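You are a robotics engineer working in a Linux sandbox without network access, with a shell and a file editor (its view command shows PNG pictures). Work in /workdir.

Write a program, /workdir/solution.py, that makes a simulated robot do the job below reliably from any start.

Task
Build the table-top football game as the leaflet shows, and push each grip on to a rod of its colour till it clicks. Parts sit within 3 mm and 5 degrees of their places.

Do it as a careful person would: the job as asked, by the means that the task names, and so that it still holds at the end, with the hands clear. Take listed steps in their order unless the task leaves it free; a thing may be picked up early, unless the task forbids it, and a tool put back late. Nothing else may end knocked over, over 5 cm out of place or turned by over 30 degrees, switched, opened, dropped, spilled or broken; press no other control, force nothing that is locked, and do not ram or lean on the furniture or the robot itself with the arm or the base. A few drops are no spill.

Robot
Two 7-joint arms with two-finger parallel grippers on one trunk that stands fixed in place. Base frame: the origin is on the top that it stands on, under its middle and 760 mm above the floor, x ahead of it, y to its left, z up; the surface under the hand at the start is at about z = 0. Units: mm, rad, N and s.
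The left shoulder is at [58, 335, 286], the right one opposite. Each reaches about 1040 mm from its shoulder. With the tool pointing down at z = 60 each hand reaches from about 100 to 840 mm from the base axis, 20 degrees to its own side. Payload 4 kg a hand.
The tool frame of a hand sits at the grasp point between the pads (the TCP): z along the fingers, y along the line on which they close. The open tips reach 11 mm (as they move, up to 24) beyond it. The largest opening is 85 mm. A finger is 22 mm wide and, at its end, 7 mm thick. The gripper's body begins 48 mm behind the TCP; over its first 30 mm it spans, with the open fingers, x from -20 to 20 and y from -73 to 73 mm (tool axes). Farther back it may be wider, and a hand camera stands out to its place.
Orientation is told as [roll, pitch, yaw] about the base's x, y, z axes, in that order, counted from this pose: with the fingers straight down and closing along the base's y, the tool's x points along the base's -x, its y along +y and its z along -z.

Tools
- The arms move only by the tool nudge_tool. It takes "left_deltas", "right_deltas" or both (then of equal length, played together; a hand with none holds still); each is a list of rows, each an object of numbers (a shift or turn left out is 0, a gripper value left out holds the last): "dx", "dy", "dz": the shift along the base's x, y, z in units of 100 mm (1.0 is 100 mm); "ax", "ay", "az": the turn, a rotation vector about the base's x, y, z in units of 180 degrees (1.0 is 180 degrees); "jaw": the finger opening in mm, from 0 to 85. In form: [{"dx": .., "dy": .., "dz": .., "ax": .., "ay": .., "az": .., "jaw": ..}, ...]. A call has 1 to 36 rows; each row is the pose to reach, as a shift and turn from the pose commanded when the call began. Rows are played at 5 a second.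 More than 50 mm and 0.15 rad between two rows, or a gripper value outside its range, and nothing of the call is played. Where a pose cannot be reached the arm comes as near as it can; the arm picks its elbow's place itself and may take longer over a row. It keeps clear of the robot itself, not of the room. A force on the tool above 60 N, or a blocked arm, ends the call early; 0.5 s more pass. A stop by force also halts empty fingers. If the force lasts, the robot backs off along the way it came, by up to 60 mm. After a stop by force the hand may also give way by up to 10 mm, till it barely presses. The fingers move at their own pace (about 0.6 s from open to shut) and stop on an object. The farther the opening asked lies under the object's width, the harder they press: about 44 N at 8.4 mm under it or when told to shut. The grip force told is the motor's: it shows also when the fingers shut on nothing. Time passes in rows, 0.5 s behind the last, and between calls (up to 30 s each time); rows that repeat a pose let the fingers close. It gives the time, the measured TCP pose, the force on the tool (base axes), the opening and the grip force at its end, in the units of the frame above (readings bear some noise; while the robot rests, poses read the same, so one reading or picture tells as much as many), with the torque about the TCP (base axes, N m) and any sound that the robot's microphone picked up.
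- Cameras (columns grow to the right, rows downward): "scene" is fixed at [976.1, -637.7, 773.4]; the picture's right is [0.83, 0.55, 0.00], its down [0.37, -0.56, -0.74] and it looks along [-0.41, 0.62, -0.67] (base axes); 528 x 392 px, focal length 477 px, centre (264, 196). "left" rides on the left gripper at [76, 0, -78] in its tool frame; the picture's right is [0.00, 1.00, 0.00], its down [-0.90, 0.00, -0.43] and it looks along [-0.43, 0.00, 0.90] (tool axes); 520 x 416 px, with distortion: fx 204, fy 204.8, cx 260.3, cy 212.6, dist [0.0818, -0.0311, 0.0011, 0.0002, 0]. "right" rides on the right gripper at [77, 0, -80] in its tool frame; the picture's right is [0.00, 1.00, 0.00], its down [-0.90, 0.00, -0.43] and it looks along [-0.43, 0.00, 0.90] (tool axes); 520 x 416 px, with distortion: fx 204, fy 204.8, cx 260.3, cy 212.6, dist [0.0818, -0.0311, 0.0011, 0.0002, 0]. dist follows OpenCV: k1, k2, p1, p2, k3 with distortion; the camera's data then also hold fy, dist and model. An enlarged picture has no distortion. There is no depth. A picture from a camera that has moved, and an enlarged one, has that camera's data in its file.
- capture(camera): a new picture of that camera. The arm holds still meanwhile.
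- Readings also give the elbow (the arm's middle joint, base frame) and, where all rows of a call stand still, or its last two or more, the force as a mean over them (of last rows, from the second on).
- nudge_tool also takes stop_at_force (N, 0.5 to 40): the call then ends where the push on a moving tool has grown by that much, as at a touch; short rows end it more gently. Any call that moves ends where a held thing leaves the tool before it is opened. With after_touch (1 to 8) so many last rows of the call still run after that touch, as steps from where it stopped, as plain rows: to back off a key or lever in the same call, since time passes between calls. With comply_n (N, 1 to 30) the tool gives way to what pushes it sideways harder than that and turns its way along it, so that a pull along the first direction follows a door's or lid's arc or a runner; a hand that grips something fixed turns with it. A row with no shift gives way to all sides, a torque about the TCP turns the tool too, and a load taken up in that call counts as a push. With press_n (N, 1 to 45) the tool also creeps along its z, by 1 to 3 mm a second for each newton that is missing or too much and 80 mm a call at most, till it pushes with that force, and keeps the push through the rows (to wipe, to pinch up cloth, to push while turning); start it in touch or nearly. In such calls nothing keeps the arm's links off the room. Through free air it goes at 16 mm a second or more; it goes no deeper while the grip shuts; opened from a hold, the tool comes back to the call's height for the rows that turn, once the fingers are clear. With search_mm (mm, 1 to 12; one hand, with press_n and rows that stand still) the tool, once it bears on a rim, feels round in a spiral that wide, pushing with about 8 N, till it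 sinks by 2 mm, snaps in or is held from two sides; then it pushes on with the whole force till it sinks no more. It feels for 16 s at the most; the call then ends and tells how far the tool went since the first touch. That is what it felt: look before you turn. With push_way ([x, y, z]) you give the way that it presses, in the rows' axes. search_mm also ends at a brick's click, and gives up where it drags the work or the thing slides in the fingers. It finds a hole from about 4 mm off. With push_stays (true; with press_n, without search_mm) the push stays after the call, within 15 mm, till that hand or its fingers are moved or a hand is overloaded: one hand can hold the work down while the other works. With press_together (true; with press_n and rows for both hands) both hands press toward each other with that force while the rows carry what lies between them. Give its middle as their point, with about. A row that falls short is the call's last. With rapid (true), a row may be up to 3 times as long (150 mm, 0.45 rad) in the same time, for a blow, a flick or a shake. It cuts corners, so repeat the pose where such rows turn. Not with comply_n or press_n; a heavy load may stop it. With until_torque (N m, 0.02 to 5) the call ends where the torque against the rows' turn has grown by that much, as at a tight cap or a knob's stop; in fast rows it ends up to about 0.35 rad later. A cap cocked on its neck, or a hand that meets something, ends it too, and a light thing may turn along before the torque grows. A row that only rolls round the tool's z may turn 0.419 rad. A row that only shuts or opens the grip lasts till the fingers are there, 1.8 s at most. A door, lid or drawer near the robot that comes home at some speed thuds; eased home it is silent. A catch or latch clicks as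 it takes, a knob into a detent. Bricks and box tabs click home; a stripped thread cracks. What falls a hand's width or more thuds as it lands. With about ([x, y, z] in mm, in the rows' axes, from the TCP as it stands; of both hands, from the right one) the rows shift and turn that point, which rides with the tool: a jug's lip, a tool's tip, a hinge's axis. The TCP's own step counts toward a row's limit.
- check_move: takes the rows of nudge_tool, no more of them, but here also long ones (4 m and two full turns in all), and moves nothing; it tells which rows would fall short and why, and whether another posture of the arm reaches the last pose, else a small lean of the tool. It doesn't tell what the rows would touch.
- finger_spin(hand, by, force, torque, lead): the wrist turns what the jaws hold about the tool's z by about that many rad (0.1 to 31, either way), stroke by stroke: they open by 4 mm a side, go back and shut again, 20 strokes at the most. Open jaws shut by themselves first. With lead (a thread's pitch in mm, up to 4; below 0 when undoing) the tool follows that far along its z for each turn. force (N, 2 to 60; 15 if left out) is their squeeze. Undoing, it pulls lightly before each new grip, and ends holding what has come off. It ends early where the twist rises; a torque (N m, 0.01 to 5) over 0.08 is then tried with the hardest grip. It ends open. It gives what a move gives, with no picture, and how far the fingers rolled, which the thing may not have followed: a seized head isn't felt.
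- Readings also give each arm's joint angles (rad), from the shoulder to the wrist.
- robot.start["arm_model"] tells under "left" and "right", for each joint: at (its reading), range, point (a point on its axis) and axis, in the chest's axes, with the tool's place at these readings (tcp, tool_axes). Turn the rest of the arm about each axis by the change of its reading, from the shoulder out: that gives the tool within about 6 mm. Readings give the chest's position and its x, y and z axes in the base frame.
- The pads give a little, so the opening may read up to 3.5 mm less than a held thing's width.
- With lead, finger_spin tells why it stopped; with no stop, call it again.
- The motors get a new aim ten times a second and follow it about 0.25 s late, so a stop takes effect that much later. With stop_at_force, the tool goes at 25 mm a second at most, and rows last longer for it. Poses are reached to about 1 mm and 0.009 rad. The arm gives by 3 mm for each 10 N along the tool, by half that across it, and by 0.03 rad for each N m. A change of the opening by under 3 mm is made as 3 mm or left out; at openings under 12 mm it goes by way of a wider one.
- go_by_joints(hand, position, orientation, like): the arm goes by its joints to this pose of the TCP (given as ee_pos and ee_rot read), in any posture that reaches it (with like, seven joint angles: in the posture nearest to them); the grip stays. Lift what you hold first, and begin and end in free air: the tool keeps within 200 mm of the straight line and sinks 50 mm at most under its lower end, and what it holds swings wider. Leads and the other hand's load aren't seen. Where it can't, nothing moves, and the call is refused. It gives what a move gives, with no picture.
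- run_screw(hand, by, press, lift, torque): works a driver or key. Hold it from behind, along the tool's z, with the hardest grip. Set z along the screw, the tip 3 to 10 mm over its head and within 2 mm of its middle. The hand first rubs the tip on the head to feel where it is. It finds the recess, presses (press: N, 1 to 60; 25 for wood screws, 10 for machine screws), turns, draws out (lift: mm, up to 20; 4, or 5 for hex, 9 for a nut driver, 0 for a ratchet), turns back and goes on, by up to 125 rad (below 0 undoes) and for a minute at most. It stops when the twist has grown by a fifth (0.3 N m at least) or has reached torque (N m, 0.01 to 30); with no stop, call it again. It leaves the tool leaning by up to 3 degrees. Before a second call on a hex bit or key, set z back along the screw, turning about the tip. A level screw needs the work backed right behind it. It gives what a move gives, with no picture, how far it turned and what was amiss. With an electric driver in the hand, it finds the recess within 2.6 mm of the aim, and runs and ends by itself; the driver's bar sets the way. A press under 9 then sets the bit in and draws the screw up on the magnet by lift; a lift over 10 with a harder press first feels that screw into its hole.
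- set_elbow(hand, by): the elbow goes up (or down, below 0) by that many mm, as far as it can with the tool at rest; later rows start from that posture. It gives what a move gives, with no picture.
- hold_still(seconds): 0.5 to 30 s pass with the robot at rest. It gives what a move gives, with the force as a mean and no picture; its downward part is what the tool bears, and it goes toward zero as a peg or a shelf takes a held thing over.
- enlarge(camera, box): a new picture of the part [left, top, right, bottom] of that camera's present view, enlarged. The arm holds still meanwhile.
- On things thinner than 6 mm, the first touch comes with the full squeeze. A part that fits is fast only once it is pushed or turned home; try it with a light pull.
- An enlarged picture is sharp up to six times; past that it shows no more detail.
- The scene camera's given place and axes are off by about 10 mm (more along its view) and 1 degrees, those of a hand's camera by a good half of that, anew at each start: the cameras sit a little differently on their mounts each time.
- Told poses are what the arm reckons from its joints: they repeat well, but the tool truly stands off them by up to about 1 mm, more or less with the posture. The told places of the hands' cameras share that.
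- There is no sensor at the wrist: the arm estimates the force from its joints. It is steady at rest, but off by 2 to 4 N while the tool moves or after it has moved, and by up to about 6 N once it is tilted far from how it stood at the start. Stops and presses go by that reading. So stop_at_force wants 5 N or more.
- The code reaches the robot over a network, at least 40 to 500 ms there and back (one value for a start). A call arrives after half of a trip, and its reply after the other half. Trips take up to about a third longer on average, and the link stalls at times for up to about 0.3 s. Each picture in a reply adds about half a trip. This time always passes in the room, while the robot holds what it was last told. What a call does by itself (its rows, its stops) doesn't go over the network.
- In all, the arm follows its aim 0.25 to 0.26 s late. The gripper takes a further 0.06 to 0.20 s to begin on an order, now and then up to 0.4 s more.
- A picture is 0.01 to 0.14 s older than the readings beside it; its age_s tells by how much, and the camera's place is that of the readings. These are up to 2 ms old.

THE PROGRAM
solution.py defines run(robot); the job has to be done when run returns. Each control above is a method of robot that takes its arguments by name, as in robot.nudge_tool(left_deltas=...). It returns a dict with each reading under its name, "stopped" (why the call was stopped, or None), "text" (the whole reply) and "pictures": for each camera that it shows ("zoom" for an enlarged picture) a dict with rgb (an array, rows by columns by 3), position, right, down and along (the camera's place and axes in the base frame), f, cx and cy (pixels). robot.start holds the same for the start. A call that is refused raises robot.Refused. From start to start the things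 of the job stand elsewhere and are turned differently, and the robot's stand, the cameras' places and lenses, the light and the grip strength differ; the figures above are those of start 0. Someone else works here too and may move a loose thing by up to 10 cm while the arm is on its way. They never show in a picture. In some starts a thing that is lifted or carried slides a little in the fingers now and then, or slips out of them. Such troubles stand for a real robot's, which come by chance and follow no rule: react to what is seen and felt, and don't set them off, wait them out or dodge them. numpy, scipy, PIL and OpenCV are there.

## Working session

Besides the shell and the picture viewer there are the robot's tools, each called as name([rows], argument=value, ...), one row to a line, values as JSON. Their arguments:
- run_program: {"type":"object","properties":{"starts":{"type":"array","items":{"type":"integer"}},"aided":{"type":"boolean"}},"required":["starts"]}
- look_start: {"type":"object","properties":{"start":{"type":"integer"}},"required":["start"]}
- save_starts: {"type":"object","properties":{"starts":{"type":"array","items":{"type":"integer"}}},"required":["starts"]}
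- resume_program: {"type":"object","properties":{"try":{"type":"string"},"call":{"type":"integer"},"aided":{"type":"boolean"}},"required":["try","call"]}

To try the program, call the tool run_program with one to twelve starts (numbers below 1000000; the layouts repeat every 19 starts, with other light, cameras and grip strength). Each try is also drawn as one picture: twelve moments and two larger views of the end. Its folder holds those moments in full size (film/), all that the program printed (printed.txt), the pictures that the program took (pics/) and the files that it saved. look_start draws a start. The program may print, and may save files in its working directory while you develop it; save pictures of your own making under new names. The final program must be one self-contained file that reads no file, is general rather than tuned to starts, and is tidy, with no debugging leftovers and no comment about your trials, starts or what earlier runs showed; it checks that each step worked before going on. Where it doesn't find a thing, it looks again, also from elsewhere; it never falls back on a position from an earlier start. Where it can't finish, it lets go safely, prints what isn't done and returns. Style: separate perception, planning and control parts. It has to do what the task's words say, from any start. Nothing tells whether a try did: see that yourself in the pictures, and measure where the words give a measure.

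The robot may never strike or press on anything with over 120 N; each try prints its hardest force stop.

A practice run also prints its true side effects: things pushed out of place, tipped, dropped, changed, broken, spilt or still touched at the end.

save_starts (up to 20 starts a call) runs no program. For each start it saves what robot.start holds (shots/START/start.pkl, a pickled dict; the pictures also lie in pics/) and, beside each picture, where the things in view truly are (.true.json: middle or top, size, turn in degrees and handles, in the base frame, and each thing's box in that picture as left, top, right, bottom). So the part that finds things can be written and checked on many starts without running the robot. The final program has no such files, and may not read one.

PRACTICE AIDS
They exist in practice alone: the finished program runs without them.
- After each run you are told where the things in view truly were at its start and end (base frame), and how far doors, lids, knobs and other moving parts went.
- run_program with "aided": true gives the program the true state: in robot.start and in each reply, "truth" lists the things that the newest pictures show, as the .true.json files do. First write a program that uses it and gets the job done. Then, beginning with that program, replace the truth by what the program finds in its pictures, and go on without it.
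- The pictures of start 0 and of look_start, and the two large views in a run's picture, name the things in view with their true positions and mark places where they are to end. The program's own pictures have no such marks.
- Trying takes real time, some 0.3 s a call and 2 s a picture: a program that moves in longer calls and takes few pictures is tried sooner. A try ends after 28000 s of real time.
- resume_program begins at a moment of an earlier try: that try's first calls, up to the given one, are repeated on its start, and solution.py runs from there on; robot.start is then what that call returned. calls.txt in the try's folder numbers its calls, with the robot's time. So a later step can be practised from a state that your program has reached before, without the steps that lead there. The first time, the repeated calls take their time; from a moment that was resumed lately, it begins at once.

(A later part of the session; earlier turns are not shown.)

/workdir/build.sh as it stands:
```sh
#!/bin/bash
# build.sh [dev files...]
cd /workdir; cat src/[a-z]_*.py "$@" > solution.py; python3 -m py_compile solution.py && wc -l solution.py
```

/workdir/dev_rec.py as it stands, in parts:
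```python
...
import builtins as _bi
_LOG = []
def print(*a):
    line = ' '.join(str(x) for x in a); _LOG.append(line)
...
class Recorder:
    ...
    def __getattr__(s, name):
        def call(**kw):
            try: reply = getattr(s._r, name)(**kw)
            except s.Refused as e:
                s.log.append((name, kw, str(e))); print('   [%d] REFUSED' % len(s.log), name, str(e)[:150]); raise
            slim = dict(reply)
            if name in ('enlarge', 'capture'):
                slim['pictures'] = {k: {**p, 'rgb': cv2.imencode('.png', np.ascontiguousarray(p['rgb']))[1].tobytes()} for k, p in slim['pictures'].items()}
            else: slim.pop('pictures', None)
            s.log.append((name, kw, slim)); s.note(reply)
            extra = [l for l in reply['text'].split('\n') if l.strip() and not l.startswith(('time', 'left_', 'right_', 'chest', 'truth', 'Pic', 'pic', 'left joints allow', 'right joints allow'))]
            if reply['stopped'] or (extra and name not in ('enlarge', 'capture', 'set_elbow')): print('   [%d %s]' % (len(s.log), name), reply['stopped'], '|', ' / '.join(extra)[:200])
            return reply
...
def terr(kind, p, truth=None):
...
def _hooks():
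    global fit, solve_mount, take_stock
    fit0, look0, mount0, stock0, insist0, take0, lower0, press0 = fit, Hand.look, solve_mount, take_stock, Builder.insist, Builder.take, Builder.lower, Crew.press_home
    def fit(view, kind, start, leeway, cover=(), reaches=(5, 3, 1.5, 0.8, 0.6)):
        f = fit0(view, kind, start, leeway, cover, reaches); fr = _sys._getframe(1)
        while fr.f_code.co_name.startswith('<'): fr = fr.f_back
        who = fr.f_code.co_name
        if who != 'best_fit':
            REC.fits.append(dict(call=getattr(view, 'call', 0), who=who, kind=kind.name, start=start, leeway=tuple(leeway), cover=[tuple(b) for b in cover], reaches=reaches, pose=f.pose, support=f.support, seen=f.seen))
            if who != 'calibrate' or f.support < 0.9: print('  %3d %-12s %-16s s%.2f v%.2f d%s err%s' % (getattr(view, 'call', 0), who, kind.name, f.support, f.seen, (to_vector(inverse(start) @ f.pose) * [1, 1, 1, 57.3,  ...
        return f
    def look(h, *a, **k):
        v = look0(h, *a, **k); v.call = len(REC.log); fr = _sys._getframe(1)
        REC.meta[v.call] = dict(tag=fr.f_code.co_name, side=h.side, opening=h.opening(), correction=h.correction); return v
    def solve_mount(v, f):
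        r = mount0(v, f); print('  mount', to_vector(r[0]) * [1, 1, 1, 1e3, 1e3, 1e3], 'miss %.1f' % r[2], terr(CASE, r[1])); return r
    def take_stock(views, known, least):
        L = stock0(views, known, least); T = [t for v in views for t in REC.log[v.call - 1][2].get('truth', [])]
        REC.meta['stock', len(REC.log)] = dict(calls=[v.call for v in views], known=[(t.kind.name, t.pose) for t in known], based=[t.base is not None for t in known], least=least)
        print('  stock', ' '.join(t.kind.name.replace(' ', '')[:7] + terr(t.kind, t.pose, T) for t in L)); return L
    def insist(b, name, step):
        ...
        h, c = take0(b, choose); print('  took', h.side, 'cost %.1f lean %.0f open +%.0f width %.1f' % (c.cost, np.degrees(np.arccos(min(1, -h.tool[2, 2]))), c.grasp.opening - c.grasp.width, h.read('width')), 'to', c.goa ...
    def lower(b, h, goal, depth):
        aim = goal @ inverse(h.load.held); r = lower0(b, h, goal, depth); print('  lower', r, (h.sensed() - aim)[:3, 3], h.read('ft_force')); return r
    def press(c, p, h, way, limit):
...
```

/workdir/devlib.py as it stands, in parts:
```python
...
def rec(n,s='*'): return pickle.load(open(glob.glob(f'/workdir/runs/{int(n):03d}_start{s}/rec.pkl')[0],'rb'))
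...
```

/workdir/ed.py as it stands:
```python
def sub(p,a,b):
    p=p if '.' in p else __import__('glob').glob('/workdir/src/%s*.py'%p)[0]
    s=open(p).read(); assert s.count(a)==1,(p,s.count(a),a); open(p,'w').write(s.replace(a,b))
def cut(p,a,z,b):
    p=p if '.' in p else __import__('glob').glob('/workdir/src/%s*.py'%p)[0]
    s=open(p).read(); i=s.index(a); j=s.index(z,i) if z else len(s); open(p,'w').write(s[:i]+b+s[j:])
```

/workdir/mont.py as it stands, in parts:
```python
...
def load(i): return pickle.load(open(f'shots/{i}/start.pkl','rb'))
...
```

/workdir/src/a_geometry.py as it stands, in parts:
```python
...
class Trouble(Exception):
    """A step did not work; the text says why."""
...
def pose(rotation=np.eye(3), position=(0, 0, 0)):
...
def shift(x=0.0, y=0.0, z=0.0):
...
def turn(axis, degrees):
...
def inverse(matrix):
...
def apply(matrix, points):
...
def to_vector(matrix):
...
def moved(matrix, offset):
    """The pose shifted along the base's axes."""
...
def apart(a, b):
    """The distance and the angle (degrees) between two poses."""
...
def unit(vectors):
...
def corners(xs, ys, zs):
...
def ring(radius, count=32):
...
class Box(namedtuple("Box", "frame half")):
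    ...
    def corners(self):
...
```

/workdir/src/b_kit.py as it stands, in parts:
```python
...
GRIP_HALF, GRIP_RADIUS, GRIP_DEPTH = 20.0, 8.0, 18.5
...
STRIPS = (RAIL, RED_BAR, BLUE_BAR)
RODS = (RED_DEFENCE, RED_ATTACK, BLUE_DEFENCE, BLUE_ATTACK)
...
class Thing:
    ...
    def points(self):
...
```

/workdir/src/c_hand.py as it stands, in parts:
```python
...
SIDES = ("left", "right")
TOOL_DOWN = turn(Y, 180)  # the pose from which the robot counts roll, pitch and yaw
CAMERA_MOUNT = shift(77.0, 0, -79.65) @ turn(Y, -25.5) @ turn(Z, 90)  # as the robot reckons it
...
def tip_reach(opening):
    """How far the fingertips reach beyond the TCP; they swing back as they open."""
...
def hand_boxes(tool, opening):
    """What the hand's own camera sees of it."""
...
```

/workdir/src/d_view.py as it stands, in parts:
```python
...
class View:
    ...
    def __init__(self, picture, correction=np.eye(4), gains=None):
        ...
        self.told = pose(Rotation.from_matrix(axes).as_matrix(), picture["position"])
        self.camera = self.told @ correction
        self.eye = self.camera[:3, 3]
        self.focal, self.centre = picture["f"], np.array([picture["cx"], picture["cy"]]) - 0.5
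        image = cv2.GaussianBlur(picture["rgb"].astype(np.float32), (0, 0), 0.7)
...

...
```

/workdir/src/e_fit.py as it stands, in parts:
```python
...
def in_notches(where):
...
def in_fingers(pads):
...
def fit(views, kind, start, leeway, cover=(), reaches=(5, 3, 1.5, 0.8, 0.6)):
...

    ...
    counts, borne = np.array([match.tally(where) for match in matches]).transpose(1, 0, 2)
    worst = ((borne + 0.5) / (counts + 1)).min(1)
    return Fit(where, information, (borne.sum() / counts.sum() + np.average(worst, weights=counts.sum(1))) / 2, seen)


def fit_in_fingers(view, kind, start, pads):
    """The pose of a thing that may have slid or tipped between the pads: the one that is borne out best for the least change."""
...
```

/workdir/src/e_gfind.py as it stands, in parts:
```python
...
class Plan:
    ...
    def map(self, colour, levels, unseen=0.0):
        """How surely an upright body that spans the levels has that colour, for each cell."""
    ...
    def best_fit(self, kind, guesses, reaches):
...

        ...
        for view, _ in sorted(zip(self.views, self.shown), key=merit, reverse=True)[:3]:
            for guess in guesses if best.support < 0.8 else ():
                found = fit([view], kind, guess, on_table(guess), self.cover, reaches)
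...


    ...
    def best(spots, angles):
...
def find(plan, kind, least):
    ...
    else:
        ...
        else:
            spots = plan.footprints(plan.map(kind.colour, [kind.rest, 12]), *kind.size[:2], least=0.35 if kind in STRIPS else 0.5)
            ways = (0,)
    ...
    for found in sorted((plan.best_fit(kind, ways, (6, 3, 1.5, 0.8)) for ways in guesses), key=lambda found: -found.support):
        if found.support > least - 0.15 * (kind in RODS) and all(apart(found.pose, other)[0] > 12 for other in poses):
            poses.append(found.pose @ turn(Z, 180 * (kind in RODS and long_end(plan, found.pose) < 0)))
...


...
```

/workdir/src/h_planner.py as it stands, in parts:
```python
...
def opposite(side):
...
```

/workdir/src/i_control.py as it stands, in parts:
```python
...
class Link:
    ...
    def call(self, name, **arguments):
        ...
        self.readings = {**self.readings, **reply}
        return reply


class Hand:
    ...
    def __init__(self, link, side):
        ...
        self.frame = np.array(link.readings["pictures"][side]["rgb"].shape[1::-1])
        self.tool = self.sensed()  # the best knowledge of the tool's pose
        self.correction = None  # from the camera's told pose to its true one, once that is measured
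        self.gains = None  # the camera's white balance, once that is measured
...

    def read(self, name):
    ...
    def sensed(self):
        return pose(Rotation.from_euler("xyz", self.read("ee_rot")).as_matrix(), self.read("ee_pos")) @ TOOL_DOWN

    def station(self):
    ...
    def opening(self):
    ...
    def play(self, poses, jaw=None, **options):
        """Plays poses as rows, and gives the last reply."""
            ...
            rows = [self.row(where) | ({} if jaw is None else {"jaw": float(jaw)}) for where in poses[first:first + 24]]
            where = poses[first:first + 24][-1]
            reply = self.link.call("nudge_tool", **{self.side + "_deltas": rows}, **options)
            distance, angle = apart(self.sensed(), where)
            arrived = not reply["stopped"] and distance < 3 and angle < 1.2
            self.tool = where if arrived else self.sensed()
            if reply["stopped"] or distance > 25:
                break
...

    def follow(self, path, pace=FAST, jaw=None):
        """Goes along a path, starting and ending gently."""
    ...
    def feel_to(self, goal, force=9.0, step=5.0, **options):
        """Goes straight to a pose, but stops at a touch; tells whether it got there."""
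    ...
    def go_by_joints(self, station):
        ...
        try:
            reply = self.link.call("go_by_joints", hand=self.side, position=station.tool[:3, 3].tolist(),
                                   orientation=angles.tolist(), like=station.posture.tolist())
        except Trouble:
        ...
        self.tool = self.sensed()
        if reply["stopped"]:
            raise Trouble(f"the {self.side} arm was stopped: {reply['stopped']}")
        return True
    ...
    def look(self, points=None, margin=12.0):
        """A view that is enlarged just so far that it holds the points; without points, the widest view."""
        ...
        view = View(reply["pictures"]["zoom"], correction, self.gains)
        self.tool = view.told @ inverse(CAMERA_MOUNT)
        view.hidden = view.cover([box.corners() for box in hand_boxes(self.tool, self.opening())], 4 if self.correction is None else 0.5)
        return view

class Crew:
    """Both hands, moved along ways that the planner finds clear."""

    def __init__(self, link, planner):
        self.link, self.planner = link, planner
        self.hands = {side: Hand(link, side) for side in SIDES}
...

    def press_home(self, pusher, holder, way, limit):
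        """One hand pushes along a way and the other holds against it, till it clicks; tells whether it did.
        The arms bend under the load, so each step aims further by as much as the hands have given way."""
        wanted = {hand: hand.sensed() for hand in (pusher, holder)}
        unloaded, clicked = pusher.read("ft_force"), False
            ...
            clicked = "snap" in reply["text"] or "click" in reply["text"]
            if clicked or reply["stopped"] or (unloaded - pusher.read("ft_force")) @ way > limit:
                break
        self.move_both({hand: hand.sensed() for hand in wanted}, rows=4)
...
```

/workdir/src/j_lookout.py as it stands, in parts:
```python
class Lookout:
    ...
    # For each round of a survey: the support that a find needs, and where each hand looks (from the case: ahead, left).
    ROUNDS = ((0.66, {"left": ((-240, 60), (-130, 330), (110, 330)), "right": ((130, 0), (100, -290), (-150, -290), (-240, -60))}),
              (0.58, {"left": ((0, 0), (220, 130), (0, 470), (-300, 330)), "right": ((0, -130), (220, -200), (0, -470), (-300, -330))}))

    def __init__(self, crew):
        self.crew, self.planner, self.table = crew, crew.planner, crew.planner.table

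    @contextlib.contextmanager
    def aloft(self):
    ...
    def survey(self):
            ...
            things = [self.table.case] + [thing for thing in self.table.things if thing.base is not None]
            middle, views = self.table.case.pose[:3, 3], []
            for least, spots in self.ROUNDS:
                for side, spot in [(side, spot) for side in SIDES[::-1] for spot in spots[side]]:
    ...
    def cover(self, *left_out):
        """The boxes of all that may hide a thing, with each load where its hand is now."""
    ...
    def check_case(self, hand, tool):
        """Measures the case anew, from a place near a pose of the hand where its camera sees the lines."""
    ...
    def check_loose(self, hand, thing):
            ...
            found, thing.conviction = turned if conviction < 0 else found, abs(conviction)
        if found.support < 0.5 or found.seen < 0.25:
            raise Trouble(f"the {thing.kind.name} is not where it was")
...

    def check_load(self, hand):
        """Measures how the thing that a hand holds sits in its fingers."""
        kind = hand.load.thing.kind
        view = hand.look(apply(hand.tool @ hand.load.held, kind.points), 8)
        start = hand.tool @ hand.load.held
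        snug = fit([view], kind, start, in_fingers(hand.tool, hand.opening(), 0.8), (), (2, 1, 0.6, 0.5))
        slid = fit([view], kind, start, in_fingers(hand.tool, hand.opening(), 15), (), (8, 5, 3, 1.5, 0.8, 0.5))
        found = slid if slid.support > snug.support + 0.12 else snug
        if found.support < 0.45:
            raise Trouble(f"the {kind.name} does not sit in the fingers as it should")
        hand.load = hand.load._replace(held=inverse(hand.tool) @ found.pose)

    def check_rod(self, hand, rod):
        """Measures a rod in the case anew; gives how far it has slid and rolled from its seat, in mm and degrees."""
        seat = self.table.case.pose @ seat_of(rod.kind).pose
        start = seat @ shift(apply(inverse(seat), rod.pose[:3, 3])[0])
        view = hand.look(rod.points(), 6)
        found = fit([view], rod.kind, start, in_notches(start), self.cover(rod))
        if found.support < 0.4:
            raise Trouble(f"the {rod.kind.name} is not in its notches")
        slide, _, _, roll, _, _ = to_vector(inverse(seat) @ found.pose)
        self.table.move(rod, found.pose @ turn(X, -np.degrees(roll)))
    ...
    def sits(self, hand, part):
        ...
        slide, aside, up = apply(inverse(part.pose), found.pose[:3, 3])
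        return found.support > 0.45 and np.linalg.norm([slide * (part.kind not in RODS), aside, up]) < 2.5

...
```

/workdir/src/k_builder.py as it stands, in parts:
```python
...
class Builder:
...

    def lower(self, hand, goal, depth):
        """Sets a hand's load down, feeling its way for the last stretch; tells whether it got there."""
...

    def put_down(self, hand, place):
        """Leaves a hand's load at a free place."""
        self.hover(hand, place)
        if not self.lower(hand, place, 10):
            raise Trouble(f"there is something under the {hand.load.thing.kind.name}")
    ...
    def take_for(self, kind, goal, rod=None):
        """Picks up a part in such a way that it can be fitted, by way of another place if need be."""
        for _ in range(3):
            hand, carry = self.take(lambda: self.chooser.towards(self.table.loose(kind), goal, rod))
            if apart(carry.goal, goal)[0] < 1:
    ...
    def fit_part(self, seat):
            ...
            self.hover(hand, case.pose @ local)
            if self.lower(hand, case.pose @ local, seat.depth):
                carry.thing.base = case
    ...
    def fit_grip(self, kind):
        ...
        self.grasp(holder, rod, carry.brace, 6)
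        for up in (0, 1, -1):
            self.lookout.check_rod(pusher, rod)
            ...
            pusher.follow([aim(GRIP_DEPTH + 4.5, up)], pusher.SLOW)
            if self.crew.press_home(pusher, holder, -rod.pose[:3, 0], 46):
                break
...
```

```bash
cd /workdir && cat t_all.py t_stock.py && cat > /tmp/e1.py <<'EOF'
exec(open('/workdir/ed.py').read())
sub('e_fit', 'worst = ((borne + 0.5) / (counts + 1)).min(1)', 'worst = ((borne + 0.3) / (counts + 1.5)).min(1)')
# hand bookkeeping
sub('i_control', '''        self.tool = self.sensed()  # the best knowledge of the tool's pose
''', '''        self.offsets = [np.zeros(3)]  # from the tool's place as the readings have it to that which goes with the pictures
        self.tool = self.sensed()  # the pose that was last commanded; the tool keeps to it within about a millimetre
''')
sub('i_control', '''        return pose(Rotation.from_euler("xyz", self.read("ee_rot")).as_matrix(), self.read("ee_pos")) @ TOOL_DOWN
''', '''        rotation = Rotation.from_euler("xyz", self.read("ee_rot")).as_matrix()
        return pose(rotation, self.read("ee_pos") + np.median(self.offsets, 0)) @ TOOL_DOWN

    def note_move(self, aim, reply):
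        """Keeps track of the commanded pose; gives how far the move fell short, in mm and degrees."""
        distance, angle = apart(self.sensed(), aim)
        self.tool = self.sensed() if reply["stopped"] or distance > 3 or angle > 1.2 else aim
        return distance, angle
''')
cut('i_control', '            where = poses[first:first + 24][-1]', '        return reply\n\n    def follow', '''            reply = self.link.call("nudge_tool", **{self.side + "_deltas": rows}, **options)
            distance, angle = self.note_move(poses[first + len(rows) - 1], reply)
            if reply["stopped"] or distance > 7 or angle > 1.5:
                break
''')
cut('i_control', '        try:\n            reply = self.link.call("go_by_joints"', '        if reply["stopped"]:\n            raise Trouble(f"the {self.side} arm', '''        position = station.tool[:3, 3] - np.median(self.offsets, 0)
        try:
            reply = self.link.call("go_by_joints", hand=self.side, position=position.tolist(),
                                   orientation=angles.tolist(), like=station.posture.tolist())
        except Trouble:
            return False
        self.note_move(station.tool, reply)
''')
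sub('i_control', '''        self.tool = view.told @ inverse(CAMERA_MOUNT)
        view.hidden = view.cover([box.corners() for box in hand_boxes(self.tool, self.opening())], 4 if self.correction is None else 0.5)
''', '''        self.offsets.append(view.tool[:3, 3] - self.read("ee_pos"))
        view.hidden = view.cover([box.corners() for box in hand_boxes(view.tool, self.opening())], 4 if self.correction is None else 0.5)
''')
sub('d_view', '''        self.camera = self.told @ correction
''', '''        self.camera = self.told @ correction
        self.tool = self.told @ inverse(CAMERA_MOUNT)  # the pose of the hand, if the camera is on one
''')
cut('j_lookout', '    def check_load(self, hand):', '    def check_rod', '''    def check_load(self, hand):
        """Measures how the thing that a hand holds sits in its fingers; gives the thing's pose."""
        kind, held = hand.load.thing.kind, hand.load.held
        view = hand.look(apply(hand.tool @ held, kind.points), 10)
        found = fit_in_fingers(view, kind, view.tool @ held, view.tool @ shift(z=tip_reach(hand.opening()) - 6))
        if found.support < 0.42:
            raise Trouble(f"the {kind.name} does not sit in the fingers as it should")
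        hand.load = hand.load._replace(held=inverse(view.tool) @ found.pose)
        return found.pose

''')
EOF
python3 /tmp/e1.py && export OMP_NUM_THREADS=1 && timeout 550 python3 t_all.py 19 2>&1 | tail -50
```

```text
exec(open('devlib.py').read())
# refit every stored fit; write a table
import multiprocessing as mp
def terrv(kind,p,truth):
    c=[(t,truth_pose(t)[1]) for t in truth if truth_pose(t)[0] is kind]
    if not c: return None
    e,t=min(c,key=lambda t:np.linalg.norm(t[1][:3,3]-p[:3,3])); d=inverse(t)@p; a=heading(d[:3,0])
    if kind in STRIPS+(HOLDER,): a=(a+90)%180-90
    return np.r_[d[:3,3],a,0 if e['tilt'] in (0,90) else min(e['tilt'],abs(90-e['tilt']))]
def job(d):
    R=pickle.load(open(d,'rb')); out=[]
    for f in R['fits']:
        if f['who']=='calibrate': continue
        g=refit(R,f); k=KINDS[f['kind']]; T=R['log'][f['call']-1][2].get('truth',[])
        out.append(dict(run=d[5:-8],call=f['call'],who=f['who']+('W' if f['reaches'][0]==8 and f['who']=='check_load' else ''),kind=f['kind'],old=f['support'],new=g.support,seen=g.seen,eold=terrv(k,f['pose'],T),enew=terrv(k,g.pose,T)))
    return out
if __name__=='__main__':
    with mp.Pool(2) as P: A=sum(P.map(job,sorted(d for d in glob.glob('runs/*/rec.pkl') if int(d[5:8])>=int(sys.argv[1])),1),[])
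    pickle.dump(A,open('v/all.pkl','wb'))
    grp=lambda k:'rod' if 'rod' in k else 'grip' if 'grip' in k else 'bar' if 'bar' in k else k
    for key in sorted({(a['who'],grp(a['kind'])) for a in A}):
        L=[a for a in A if (a['who'],grp(a['kind']))==key and a['enew'] is not None and abs(a['enew'][3])<90]
        bad=lambda e:np.abs(e[:3]).max()>4 or abs(e[3])>3
        G=[a for a in L if not bad(a['enew'])]; B=[a for a in L if bad(a['enew'])]
        print(key,len(L),'old bad',sum(bad(a['eold']) for a in L),'good: pct',np.percentile([a['new'] for a in G],[0,5,50]),'low',[(a['run'][1:].replace('_start',':'),a['call']) for a in sorted(G,key=lambda a:a['new'])[:2]],'BAD',[(a['run'][1:].replace('_start',':'),a['call'],round(float(a['new']),2)) for a in sorted(B,key=lambda a:-a['new'])[:5]])
exec(open('devlib.py').read())
bf=Plan.best_fit; S=[]
def best_fit(p,kind,g,r):
    f=bf(p,kind,g,r); S.append((kind,f)); return f
Plan.best_fit=best_fit
for a in sys.argv[1:]:
    n,s,*only=a.split(':'); R=rec(n,s)
    for i,(k,V,known,least,T) in enumerate(stocks(R)):
        if only and str(i) not in only[0].split(','): continue
        S.clear(); t0=time.time(); L=take_stock(V,known,0.3)
        def off(kind,p): return min([np.linalg.norm(truth_pose(t)[1][:2,3]-p[:2,3]) for t in T if truth_pose(t)[0] is kind],default=99)
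        true=sorted((round(float(f.support),2),kd.name) for kd,f in S if off(kd,f.pose)<6 and any(np.allclose(t.pose[:3,3],f.pose[:3,3]) for t in L))[:2]
        false=sorted(((round(float(f.support),2),kd.name) for kd,f in S if off(kd,f.pose)>=12),reverse=True)[:2]
        print(a,k,len(V),'low',true,'false',false,'BAD',[t.kind.name+terr(t.kind,t.pose,T) for t in L if off(t.kind,t.pose)>4.5],'MISSING',[kd.name for kd,c in STOCK.items() if sum(t.kind is kd for t in L+known)<c],'%.0fs'%(time.time()-t0),flush=True)
('check_case', 'case') 230 old bad 2 good: pct [0.   0.   0.98] low [('19:1', 64), ('19:1', 99)] BAD [('21:15', 245, 0.17), ('20:12', 273, 0.07)]
('check_fitted', 'bar') 6 old bad 0 good: pct [0.59 0.61 0.68] low [('19:2', 223), ('19:5', 181)] BAD []
('check_fitted', 'goal') 7 old bad 0 good: pct [0.65 0.66 0.84] low [('19:1', 55), ('19:3', 105)] BAD []
('check_fitted', 'rod') 12 old bad 0 good: pct [0.68 0.69 0.74] low [('19:5', 82), ('19:5', 110)] BAD []
('check_fitted', 'side rail') 6 old bad 0 good: pct [0.64 0.67 0.79] low [('19:5', 139), ('19:2', 195)] BAD []
('check_load', 'bar') 35 old bad 1 good: pct [0.61 0.7  0.8 ] low [('21:8', 310), ('21:16', 236)] BAD [('21:15', 257, 0.25)]
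('check_load', 'goal') 53 old bad 0 good: pct [0.42 0.54 0.69] low [('21:4', 256), ('21:5', 85)] BAD []
('check_load', 'grip') 95 old bad 0 good: pct [0.55 0.77 0.9 ] low [('20:12', 275), ('21:5', 219)] BAD []
('check_load', 'rod') 57 old bad 1 good: pct [0.6  0.6  0.71] low [('19:2', 159), ('19:3', 237)] BAD [('21:11', 128, 0.49)]
('check_load', 'side rail') 33 old bad 5 good: pct [0.52 0.56 0.66] low [('19:2', 174), ('19:5', 132)] BAD [('21:12', 159, 0.24), ('21:12', 171, 0.22), ('21:15', 203, 0.21), ('21:12', 168, 0.12), ('21:12', 166, 0.11)]
('check_loadW', 'bar') 35 old bad 0 good: pct [0.7  0.7  0.81] low [('20:6', 186), ('21:5', 204)] BAD []
('check_loadW', 'goal') 53 old bad 10 good: pct [0.26 0.42 0.68] low [('19:1', 48), ('20:1', 66)] BAD [('21:8', 113, 0.33), ('21:8', 104, 0.32), ('21:8', 97, 0.29), ('20:8', 157, 0.28), ('19:3', 149, 0.27)]
('check_loadW', 'grip') 95 old bad 5 good: pct [0.37 0.78 0.9 ] low [('21:5', 219), ('21:12', 423)] BAD [('21:5', 320, 0.79), ('20:12', 275, 0.54), ('21:5', 327, 0.34)]
('check_loadW', 'rod') 57 old bad 1 good: pct [0.57 0.61 0.72] low [('21:5', 100), ('19:2', 117)] BAD [('19:5', 89, 0.64)]
('check_loadW', 'side rail') 33 old bad 15 good: pct [0.58 0.59 0.66] low [('21:5', 174), ('21:8', 239)] BAD [('19:5', 132, 0.68), ('21:5', 159, 0.66), ('21:12', 221, 0.55), ('20:12', 180, 0.52), ('20:12', 142, 0.52)]
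('check_loose', 'bar') 33 old bad 0 good: pct [0.61 0.65 0.83] low [('21:16', 183), ('20:12', 203)] BAD []
('check_loose', 'goal') 46 old bad 0 good: pct [0.64 0.75 0.87] low [('21:16', 59), ('20:6', 41)] BAD []
('check_loose', 'grip') 103 old bad 0 good: pct [0.63 0.79 0.89] low [('20:12', 243), ('20:12', 237)] BAD []
('check_loose', 'rod') 56 old bad 0 good: pct [0.63 0.67 0.76] low [('21:13', 138), ('21:12', 123)] BAD []
('check_loose', 'side rail') 32 old bad 2 good: pct [0.45 0.56 0.67] low [('21:16', 150), ('21:15', 48)] BAD [('21:15', 196, 0.28), ('20:12', 150, 0.0)]
('check_rod', 'rod') 178 old bad 7 good: pct [0.33 0.58 0.72] low [('21:8', 479), ('21:16', 439)] BAD [('21:5', 483, 0.27), ('21:5', 446, 0.24), ('21:5', 409, 0.2), ('21:5', 520, 0.2), ('20:12', 347, 0.05)]
('refind_case', 'case') 66 old bad 0 good: pct [0.84 0.87 0.99] low [('21:4', 149), ('21:4', 265)] BAD []
('sits', 'bar') 20 old bad 1 good: pct [0.46 0.61 0.79] low [('20:6', 192), ('21:12', 257)] BAD [('21:15', 347, 0.52)]
('sits', 'goal') 23 old bad 0 good: pct [0.66 0.71 0.85] low [('20:1', 56), ('20:6', 55)] BAD []
('sits', 'rod') 44 old bad 0 good: pct [0.67 0.69 0.75] low [('21:11', 134), ('21:12', 150)] BAD []
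('sits', 'side rail') 21 old bad 1 good: pct [0.6  0.63 0.8 ] low [('21:11', 182), ('20:12', 186)] BAD [('21:15', 209, 0.45)]
```

```bash
cd /workdir && cat > /tmp/p.py <<'EOF'
exec(open('/workdir/devlib.py').read())
for f in sorted(glob.glob('runs/02[01]_start*/rec.pkl')):
    R=pickle.load(open(f,'rb')); L=R['log']; k=0
    while k<len(L):
        if L[k][0]=='nudge_tool' and 'left_deltas' in L[k][1] and 'right_deltas' in L[k][1]:
            j=k
            while j<len(L) and L[j][0]=='nudge_tool' and 'left_deltas' in L[j][1] and 'right_deltas' in L[j][1]: j+=1
            r0=L[k-1][2]; P={s:np.array([L[i][2][s+'_ee_pos'] for i in range(k,j-1)])-r0[s+'_ee_pos'] for s in SIDES}
            p=max(SIDES,key=lambda s:np.linalg.norm(P[s][-1])); h=opposite(p); w=unit(P[p][-1])
            print(f[5:17],' '.join('%.0f:%.0f'%((P[p][i-k]-P[h][i-k])@w-4.5,(np.array(r0[p+'_ft_force'])-L[i][2][p+'_ft_force'])@w) for i in range(k,j-1)))
            k=j
        else: k+=1
EOF
python3 /tmp/p.py | awk 'NR%2==1'
```

```text
020_start1/r -1:0 2:0 4:-0 8:-1 10:-1 14:1 17:-0 17:2 17:5 17:9 19:12
020_start1/r -2:1 1:0 4:1 7:0 10:-0 13:-0 17:0 17:2 17:4 18:8
020_start6/r -2:0 2:1 4:3 7:2 11:1 14:-0 16:0 17:3 17:7 18:10
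020_start6/r -1:-0 1:1 4:0 7:-0 10:-1 14:-2 16:-2 18:1 17:5 17:8 19:12
020_start8/r -1:1 2:1 4:1 8:2 12:1 15:0 17:1 18:1 18:5 19:9 20:11
021_start11/ -2:-0 2:-0 5:1 8:1 11:-0 14:1 17:1 17:2 19:4
021_start11/ -1:-1 2:-2 5:-2 8:-2 11:-1 13:-1 17:-1 17:2 18:6 18:8 19:12 22:13 24:14
021_start12/ -2:0 2:1 5:1 8:1 10:1 13:1 17:0 17:3 18:6 18:9
021_start12/ -2:0 1:1 4:0 7:1 10:1 13:1 17:1 17:4 17:8 18:12
021_start15/ -1:-0 2:-0 5:1 8:1 10:-0 14:1 17:1 17:3 17:6 17:9 19:12
021_start16/ -2:-1 1:1 3:2 9:0 11:2 13:1 16:1 17:3 19:6
021_start16/ -2:0 2:-1 4:1 7:-0 10:-0 14:0 16:1 17:2 17:5 17:8 18:12 23:14
021_start5/r -1:-0 2:1 4:2 8:2 11:3 13:3 16:4 18:5 18:6 18:9 19:12 21:13
021_start8/r -2:0 1:1 4:0 7:-0 10:0 13:1 16:1 17:3 18:5 18:8 19:11
021_start8/r -2:-1 2:-1 4:-1 7:-0 10:0 13:-0 17:-0 17:3 17:5 17:8 18:12
```

```bash
cd /workdir && cat > /tmp/e2.py <<'EOF'
exec(open('/workdir/ed.py').read())
sub('j_look','ROUNDS = ((0.66,','ROUNDS = ((0.58,')
sub('j_look','(0.58, {"left": ((0, 0)','(0.48, {"left": ((0, 0)')
sub('e_gfind','least - 0.15 * (kind in RODS)','least - 0.07 * (kind in RODS)')
sub('e_gfind','for guess in guesses if best.support < 0.8 else ():','for guess in guesses if best.support < 0.72 else ():')
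sub('e_gfind','plan.map(kind.colour, [kind.rest, 12]), *kind.size[:2]','plan.map(kind.colour, [kind.rest, 12], unseen=0.3), *kind.size[:2]')
sub('j_look','''        self.crew, self.planner, self.table = crew, crew.planner, crew.planner.table
''','''        self.crew, self.planner, self.table = crew, crew.planner, crew.planner.table
        self.detours = itertools.cycle(np.vstack([(0, 0), ring(60, 5)]))  # so that each survey looks from other places
''')
sub('j_look','''            middle, views = self.table.case.pose[:3, 3], []
''','''            middle, views = self.table.case.pose[:3, 3] + (*next(self.detours), 0), []
''')
sub('j_look','if found.support < 0.5 or found.seen < 0.25:','if found.support < 0.42 or found.seen < 0.25:')
sub('j_look','if found.support < 0.42:\n            raise Trouble(f"the {kind.name} does not sit in the f','if found.support < 0.4:\n            raise Trouble(f"the {kind.name} does not sit in the f')
sub('j_look','return found.support > 0.45 and','return found.support > 0.55 and')
cut('j_look','        start = seat @ shift(apply(inverse(seat), rod.pose','        slide, _, _, roll','''        view, fits = hand.look(rod.points(), 10), []
        for slide in (apply(inverse(seat), rod.pose[:3, 3])[0], -9, 0, 9):
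            if not fits or fits[0].support < 0.6:
                fits.append(fit([view], rod.kind, seat @ shift(slide), in_notches(seat @ shift(slide)), self.cover(rod)))
        found = max(fits, key=lambda found: found.support)
        if found.support < 0.38:
            raise Trouble(f"the {rod.kind.name} is not in its notches")
''')
cut('i_control','    def press_home','        wanted = {hand','''    def press_home(self, pusher, holder, way, free_run):
        """One hand pushes along a way and the other holds against it, till it clicks; tells whether it did.

        For the length of free_run it has to go easily. The arms bend under the load, so each step aims
        further by as much as the hands have given way."""
''')
sub('i_control','''            if clicked or reply["stopped"] or (unloaded - pusher.read("ft_force")) @ way > limit:
''','''            limit = self.HARD_PUSH if (pusher.sensed() - wanted[pusher])[:3, 3] @ way > free_run else self.EASY_PUSH
            if clicked or reply["stopped"] or (unloaded - pusher.read("ft_force")) @ way > limit:
''')
sub('i_control','''    """Both hands, moved along ways that the planner finds clear."""
''','''    """Both hands, moved along ways that the planner finds clear."""

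    EASY_PUSH, HARD_PUSH = 8.0, 46.0  # N
''')
sub('k_build','for up in (0, 1, -1):','for up in (0, 0, 2, -2, 4, -4):')
sub('k_build','-rod.pose[:3, 0], 46):','-rod.pose[:3, 0], GRIP_DEPTH - 2):')
cut('k_build','    def lower(self','    def put_down','''    def lower(self, hand, goal, depth, waver=0):
        """Sets a hand's load down, feeling its way for the last stretch; tells whether it got there."""
        held = hand.load.held
        hand.follow([moved(goal, (0, 0, depth + 8)) @ inverse(held)], hand.SLOW)
        if depth == 0 or hand.load.thing.kind not in STRIPS or self.thread(hand, moved(goal, (0, 0, depth)), waver):
            hand.feel_to(moved(goal, (0, 0, -0.7)) @ inverse(held), step=4)
            if (hand.sensed() @ held)[2, 3] < goal[2, 3] + 2.5:
                hand.load.thing.pose = goal
                return True
        hand.follow([moved(hand.tool, (0, 0, (goal @ inverse(held) - hand.tool)[2, 3] + depth + 12))], hand.SLOW)
        return False

    def thread(self, hand, tips, waver):
        """Brings a strip a little way down over the tips of its pins, wavering by so much; tells whether both have entered."""
        heights = np.linspace(3, -7, 4 + 20 * (waver > 0))
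        sways = 0.5 * waver * np.sin(np.outer(np.arange(len(heights))[::-1], (1.2, 0.9, 0.7)))
        places = [tips @ shift(along, across, height) @ turn(Z, 0.8 * spin) for height, (along, across, spin) in zip(heights, sways)]
        hand.play([place @ inverse(hand.load.held) for place in places], stop_at_force=12)
        ends = np.outer((-0.5, 0.5), X) * hand.load.thing.kind.size
        return apply(self.lookout.check_load(hand), ends)[:, 2].max() < tips[2, 3] - 3.5

''')
sub('k_build','if not self.lower(hand, place, 10):','if not self.lower(hand, place, 0):')
sub('k_build','''        for _ in range(3):
            self.lookout.check_case(hand, self.above''','''        for waver in (0, 1, 1.5, 2):
            self.lookout.check_case(hand, self.above''')
sub('k_build','case.pose @ local, seat.depth):','case.pose @ local, seat.depth, waver):')
# dev recorder
sub('dev_rec.py','''    def fit(view, kind, start, leeway, cover=(), reaches=(5, 3, 1.5, 0.8, 0.6)):
        f = fit0(view, kind, start, leeway, cover, reaches); fr = _sys._getframe(1)''','''    fif0 = fit_in_fingers
    def fit_in_fingers(view, kind, start, pads):
        f = fif0(view, kind, start, pads)
        REC.fits.append(dict(call=view.call, who='check_load', kind=kind.name, start=start, pads=pads, leeway=tuple(in_fingers(pads)), cover=[], reaches=(2, 1, 0.6, 0.5), pose=f.pose, support=f.support, seen=f.seen))
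        print('  %3d %-12s %-16s s%.2f v%.2f d%s err%s' % (view.call, 'check_load', kind.name, f.support, f.seen, (to_vector(inverse(start) @ f.pose) * [1, 1, 1, 57.3, 57.3, 57.3]).round(1), terr(kind, f.pose)))
        return f
    def fit(views, kind, start, leeway, cover=(), reaches=(5, 3, 1.5, 0.8, 0.6)):
        view = views[0]; f = fit0(views, kind, start, leeway, cover, reaches); fr = _sys._getframe(1)''')
sub('dev_rec.py',"if who != 'best_fit':","if who not in QUIET:")
sub('dev_rec.py',"_LOG = []\n","_LOG = []; QUIET = ('best_fit', 'attempt')\n")
sub('dev_rec.py',"dict(call=getattr(view, 'call', 0), who=who,","dict(call=getattr(view, 'call', 0), calls=[getattr(v, 'call', 0) for v in views], who=who,")
sub('dev_rec.py',"global fit, solve_mount, take_stock","global fit, solve_mount, take_stock, fit_in_fingers")
sub('dev_rec.py',"'Pic', 'pic', ","'Pic', 'pic', 'stops so far', ")
sub('dev_rec.py',"def lower(b, h, goal, depth):\n        aim = goal @ inverse(h.load.held); r = lower0(b, h, goal, depth)","def lower(b, h, goal, *a):\n        aim = goal @ inverse(h.load.held); r = lower0(b, h, goal, *a)")
EOF
python3 /tmp/e2.py && grep -n "stops so far" runs/021_start13/log.txt | head -3; ./build.sh devtruth.py dev_rec.py; sed -i 's/L=take_stock(V,known,0.3)/L=take_stock(V,known,0.58 if len(V)<8 else 0.48)/' t_stock.py; export OMP_NUM_THREADS=1; (timeout 500 python3 t_stock.py 21:4:0,1 21:5:0,1 21:8:0,1 21:11:0,1 > /tmp/a.txt 2>&1 &  timeout 500 python3 t_stock.py 21:12:0,1 21:13:0,1 21:15:0,1 21:16:0,1 > /tmp/b.txt 2>&1; wait); cat /tmp/a.txt /tmp/b.txt | cut -c1-260
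```

```text
2156 solution.py
21:4:0,1 44 7 low [(0.62, 'red defence rod'), (0.69, 'red grip')] false [(0.33, 'goal'), (0.33, 'goal')] BAD [] MISSING [] 12s
21:4:0,1 106 7 low [(0.53, 'leaflet'), (0.65, 'red attack rod')] false [(0.43, 'red defence rod'), (0.32, 'goal')] BAD [] MISSING ['goal'] 11s
21:5:0,1 43 7 low [(0.65, 'red defence rod'), (0.68, 'red attack rod')] false [(0.28, 'red defence rod')] BAD ['leaflet(0.7 4.6 -1.0|-0.1)'] MISSING [] 10s
21:5:0,1 357 7 low [(0.74, 'blue grip'), (0.78, 'rod holder')] false [] BAD [] MISSING [] 4s
21:8:0,1 43 7 low [(0.64, 'blue attack rod'), (0.64, 'red defence rod')] false [(0.0, 'goal')] BAD [] MISSING ['goal', 'side rail'] 11s
21:8:0,1 71 7 low [(0.53, 'red defence rod'), (0.62, 'blue defence rod')] false [(0.23, 'red defence rod'), (0.21, 'red defence rod')] BAD [] MISSING ['red attack rod'] 10s
21:11:0,1 43 7 low [(0.61, 'blue defence rod'), (0.62, 'red defence rod')] false [(0.21, 'red defence rod'), (0.15, 'red defence rod')] BAD [] MISSING [] 11s
21:12:0,1 43 7 low [(0.68, 'red attack rod'), (0.71, 'side rail')] false [(0.21, 'red defence rod'), (0.14, 'red defence rod')] BAD [] MISSING [] 12s
21:12:0,1 195 7 low [(0.6, 'leaflet'), (0.74, 'red grip')] false [] BAD [] MISSING [] 7s
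21:13:0,1 42 7 low [(0.61, 'red defence rod'), (0.67, 'blue attack rod')] false [(0.22, 'red defence rod'), (0.22, 'red defence rod')] BAD [] MISSING ['red attack rod'] 11s
21:13:0,1 221 7 low [(0.67, 'leaflet'), (0.79, 'red grip')] false [] BAD [] MISSING ['rod holder', 'side rail'] 6s
21:15:0,1 44 7 low [(0.67, 'red attack rod'), (0.68, 'goal')] false [] BAD ['red grip(-0.9 4.9 -0.1|179.4)'] MISSING [] 12s
21:15:0,1 193 7 low [(0.47, 'rod holder'), (0.54, 'leaflet')] false [] BAD [] MISSING [] 8s
21:16:0,1 42 7 low [(0.66, 'blue attack rod'), (0.67, 'red defence rod')] false [(0.39, 'red defence rod'), (0.21, 'goal')] BAD [] MISSING [] 11s
21:16:0,1 224 7 low [(0.69, 'rod holder'), (0.74, 'red grip')] false [] BAD [] MISSING [] 5s
```

run_program(starts=[9,10,14,17], aided=true)

```text
start 9: the program ran to its end; ended at 1046 s after 461 calls; force stops 0; side effects: none; picture: runs/023_start9/film.png
truly, at the start (base frame, mm): football game case middle [475.0, 25.0, 41.0], turned 90.0 degrees; red defence rod middle [423.0, -317.0, 34.0], turned 89.0 degrees; blue attack rod middle [404.0, -227.0, 34.0], turned -91.0 degrees; red attack rod middle [422.0, -362.0, 34.0], turned 89.0 degrees; blue defence rod middle [403.0, -272.0, 34.0], turned -91.0 degrees; goal middle [270.0, 366.0, 21.0], turned 94.0 degrees; side rail middle [519.0, 252.0, 6.0], turned 180.0 degrees; red end bar middle [546.0, 366.0, 6.0], turned 179.0 degrees; goal middle [318.0, 425.0, 21.0], turned 93.0 degrees; side rail middle [430.0, 311.0, 6.0], turned -178.0 degrees; blue end bar middle [564.0, 420.0, 6.0], turned -168.0 degrees; red grip middle [620.0, -112.0, 8.0], turned 104.0 degrees; blue grip middle [340.0, -158.0, 8.0], turned -74.0 degrees; red grip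 middle [604.0, -187.0, 8.0], turned 110.0 degrees; blue grip middle [346.0, -99.0, 8.0], turned -89.0 degrees; rod holder middle [413.0, -295.0, 23.0], turned 89.0 degrees
truly, at the end (base frame, mm): football game case middle [475.0, 25.0, 41.0], turned 90.0 degrees; red defence rod middle [486.0, -65.0, 40.0], turned 90.0 degrees; blue attack rod middle [464.0, -4.0, 40.0], turned -90.0 degrees; red attack rod middle [486.0, 55.0, 40.0], turned 90.0 degrees; blue defence rod middle [465.0, 115.0, 40.0], turned -89.0 degrees; goal middle [475.0, 178.0, 33.0], turned 90.0 degrees; side rail middle [555.0, 26.0, 60.0], turned 90.0 degrees; red end bar middle [475.0, -118.0, 72.0], turned -180.0 degrees; goal middle [475.0, -128.0, 33.0], turned -90.0 degrees; side rail middle [395.0, 25.0, 60.0], turned 90.0 degrees; blue end bar middle [475.0, 168.0, 72.0], turned -180.0 degrees; red grip middle [603.0, -65.0, 49.0], turned 90.0 degrees; blue grip middle [347.0, -5.0, 49.0], turned -90.0 degrees; red grip middle [603.0, 55.0, 49.0], turned 90.0 degrees; blue grip middle [348.0, 114.0, 49.0], turned -89.0 degrees
  lower False [ 0.43 -0.06 40.35] [-1.  -1.5 -2.2]
   [183 nudge_tool] stopped in row 8 (left hand): the held thing left the tool; the commanded pose is now the measured one | stopped in row 8 (left hand): the held thing 
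While fitting the side rail: the left hand did not get to [356.  45. 215.]: stopped in row 8 (left hand): the held thing left the tool; the commanded pose is now the meas
While fitting the side rail: the fingers did not get hold of the side rail.
The game is built.
calls 461 cpu 134

start 10: the program ran to its end; ended at 1062 s after 460 calls; force stops 0; side effects: none; picture: runs/023_start10/film.png
truly, at the start (base frame, mm): football game case middle [525.0, 25.0, 41.0], turned 90.0 degrees; red defence rod middle [512.0, -333.0, 34.0], turned 73.0 degrees; blue attack rod middle [520.0, -242.0, 34.0], turned -107.0 degrees; red attack rod middle [499.0, -377.0, 34.0], turned 73.0 degrees; blue defence rod middle [506.0, -285.0, 34.0], turned -107.0 degrees; goal middle [323.0, 378.0, 21.0], turned 67.0 degrees; side rail middle [511.0, 258.0, 6.0], turned -178.0 degrees; red end bar middle [619.0, 369.0, 6.0], turned 180.0 degrees; goal middle [420.0, 426.0, 21.0], turned 86.0 degrees; side rail middle [561.0, 314.0, 6.0], turned -177.0 degrees; blue end bar middle [597.0, 429.0, 6.0], turned 177.0 degrees; red grip middle [685.0, -28.0, 8.0], turned 93.0 degrees; blue grip middle [370.0, -169.0, 8.0], turned -93.0 degrees; red grip middle [692.0, -146.0, 8.0], turned 53.0 degrees; blue grip middle [373.0, -39.0, 8.0], turned -103.0 degrees; football game leaflet middle [221.0, 25.0, 133.0], turned 90.0 degrees
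truly, at the end (base frame, mm): football game case middle [527.0, 24.0, 41.0], turned 90.0 degrees; red defence rod middle [538.0, -66.0, 40.0], turned 90.0 degrees; blue attack rod middle [517.0, -7.0, 40.0], turned -90.0 degrees; red attack rod middle [537.0, 54.0, 40.0], turned 90.0 degrees; blue defence rod middle [517.0, 114.0, 40.0], turned -90.0 degrees; goal middle [527.0, 177.0, 33.0], turned 90.0 degrees; side rail middle [607.0, 23.0, 60.0], turned 90.0 degrees; red end bar middle [527.0, -119.0, 72.0], turned 180.0 degrees; goal middle [526.0, -129.0, 33.0], turned -91.0 degrees; side rail middle [448.0, 24.0, 60.0], turned 90.0 degrees; blue end bar middle [527.0, 167.0, 72.0], turned 180.0 degrees; red grip middle [655.0, -67.0, 49.0], turned 90.0 degrees; blue grip middle [400.0, -6.0, 49.0], turned -90.0 degrees; red grip middle [654.0, 54.0, 49.0], turned 90.0 degrees; blue grip middle [400.0, 115.0, 49.0], turned -90.0 degrees
   [137 nudge_tool] stopped in row 20 (left hand): the force on the tool changed by as much as was asked; the commanded pose now lies on the row's line, as far along as t
While fitting the side rail: the fingers did not get hold of the side rail.
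   [180 nudge_tool] stopped in row 20 (left hand): the force on the tool changed by as much as was asked; the commanded pose now lies on the row's line, as far along as t
While fitting the side rail: the fingers did not get hold of the side rail.
The game is built.
calls 460 cpu 146

start 14: the program ran to its end; ended at 843 s after 406 calls; force stops 0; side effects: none; picture: runs/023_start14/film.png
truly, at the start (base frame, mm): football game case middle [525.0, -25.0, 41.0], turned 90.0 degrees; red defence rod middle [436.0, -367.0, 34.0], turned 90.0 degrees; blue attack rod middle [416.0, -277.0, 34.0], turned -90.0 degrees; red attack rod middle [436.0, -412.0, 34.0], turned 90.0 degrees; blue defence rod middle [416.0, -322.0, 34.0], turned -90.0 degrees; goal middle [298.0, 260.0, 21.0], turned 55.0 degrees; side rail middle [571.0, 190.0, 6.0], turned 176.0 degrees; red end bar middle [615.0, 324.0, 6.0], turned 179.0 degrees; goal middle [387.0, 352.0, 21.0], turned 80.0 degrees; side rail middle [564.0, 248.0, 6.0], turned -179.0 degrees; blue end bar middle [605.0, 396.0, 6.0], turned -176.0 degrees; red grip middle [663.0, -139.0, 8.0], turned 104.0 degrees; blue grip middle [392.0, -103.0, 8.0], turned -88.0 degrees; red grip middle [694.0, -221.0, 8.0], turned 90.0 degrees; blue grip middle [368.0, -159.0, 8.0], turned -100.0 degrees; football game leaflet middle [229.0, -18.0, 133.0], turned 90.0 degrees
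truly, at the end (base frame, mm): football game case middle [525.0, -25.0, 41.0], turned 90.0 degrees; red defence rod middle [537.0, -115.0, 40.0], turned 91.0 degrees; blue attack rod middle [515.0, -55.0, 40.0], turned -90.0 degrees; red attack rod middle [535.0, 5.0, 40.0], turned 90.0 degrees; blue defence rod middle [515.0, 65.0, 40.0], turned -90.0 degrees; goal middle [526.0, -178.0, 33.0], turned -90.0 degrees; side rail middle [606.0, -25.0, 60.0], turned -90.0 degrees; red end bar middle [526.0, -167.0, 72.0], turned -180.0 degrees; goal middle [525.0, 128.0, 33.0], turned 90.0 degrees; side rail middle [446.0, -26.0, 60.0], turned 90.0 degrees; blue end bar middle [525.0, 118.0, 72.0], turned -180.0 degrees; red grip middle [652.0, 5.0, 49.0], turned 90.0 degrees; blue grip middle [398.0, -55.0, 49.0], turned -90.0 degrees; red grip middle [654.0, -114.0, 49.0], turned 91.0 degrees; blue grip middle [398.0, 64.0, 49.0], turned -90.0 degrees
   [315] REFUSED go_by_joints it found no way there; nothing moved
The game is built.
calls 406 cpu 102

start 17: the program ran to its end; ended at 669 s after 238 calls; force stops 0; side effects: none; picture: runs/023_start17/film.png
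truly, at the start (base frame, mm): football game case middle [525.0, 25.0, 41.0], turned 90.0 degrees; red defence rod middle [514.0, -339.0, 34.0], turned 85.0 degrees; blue attack rod middle [502.0, -248.0, 34.0], turned -95.0 degrees; red attack rod middle [510.0, -384.0, 34.0], turned 85.0 degrees; blue defence rod middle [498.0, -292.0, 34.0], turned -95.0 degrees; goal middle [424.0, 372.0, 21.0], turned 85.0 degrees; side rail middle [540.0, 267.0, 6.0], turned -180.0 degrees; red end bar middle [590.0, 360.0, 6.0], turned -180.0 degrees; goal middle [334.0, 438.0, 21.0], turned 84.0 degrees; side rail middle [486.0, 317.0, 6.0], turned -176.0 degrees; blue end bar middle [629.0, 441.0, 6.0], turned -170.0 degrees; red grip middle [692.0, -20.0, 8.0], turned 74.0 degrees; blue grip middle [398.0, -155.0, 8.0], turned -81.0 degrees; red grip middle [677.0, -72.0, 8.0], turned 103.0 degrees; blue grip middle [384.0, -113.0, 8.0], turned -99.0 degrees; football game leaflet middle [221.0, 25.0, 133.0], turned 90.0 degrees
truly, at the end (base frame, mm): football game case middle [525.0, 25.0, 41.0], turned 90.0 degrees; red defence rod middle [514.0, -339.0, 34.0], turned 85.0 degrees; blue attack rod middle [502.0, -248.0, 34.0], turned -95.0 degrees; red attack rod middle [510.0, -384.0, 34.0], turned 85.0 degrees; blue defence rod middle [498.0, -292.0, 34.0], turned -95.0 degrees; goal middle [363.0, 382.0, 21.0], turned 85.0 degrees; side rail middle [540.0, 267.0, 6.0], turned -180.0 degrees; red end bar middle [590.0, 360.0, 6.0], turned -180.0 degrees; goal middle [334.0, 438.0, 21.0], turned 84.0 degrees; side rail middle [486.0, 317.0, 6.0], turned -176.0 degrees; blue end bar middle [629.0, 441.0, 6.0], turned -170.0 degrees; red grip middle [692.0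, -20.0, 8.0], turned 74.0 degrees; blue grip middle [398.0, -155.0, 8.0], turned -81.0 degrees; red grip middle [374.0, 50.0, 8.0], turned -180.0 degrees; blue grip middle [384.0, -113.0, 8.0], turned -99.0 degrees
   [78 nudge_tool] stopped in row 17 (left hand): the force on the tool changed by as much as was asked; the commanded pose now lies on the row's line, as far along as th
While fitting the goal: the fingers did not get hold of the goal.
While fitting the goal: the goal is not where it was.
While fitting the goal: the goal is not where it was.
While fitting the goal: the goal is not where it was.
While fitting the goal: the goal is not where it was.
Not done: fitting the goal; fitting the goal; fitting the red defence rod; fitting the red attack rod; fitting the blue attack rod; fitting the blue defence rod; fitting 
calls 238 cpu 111
```

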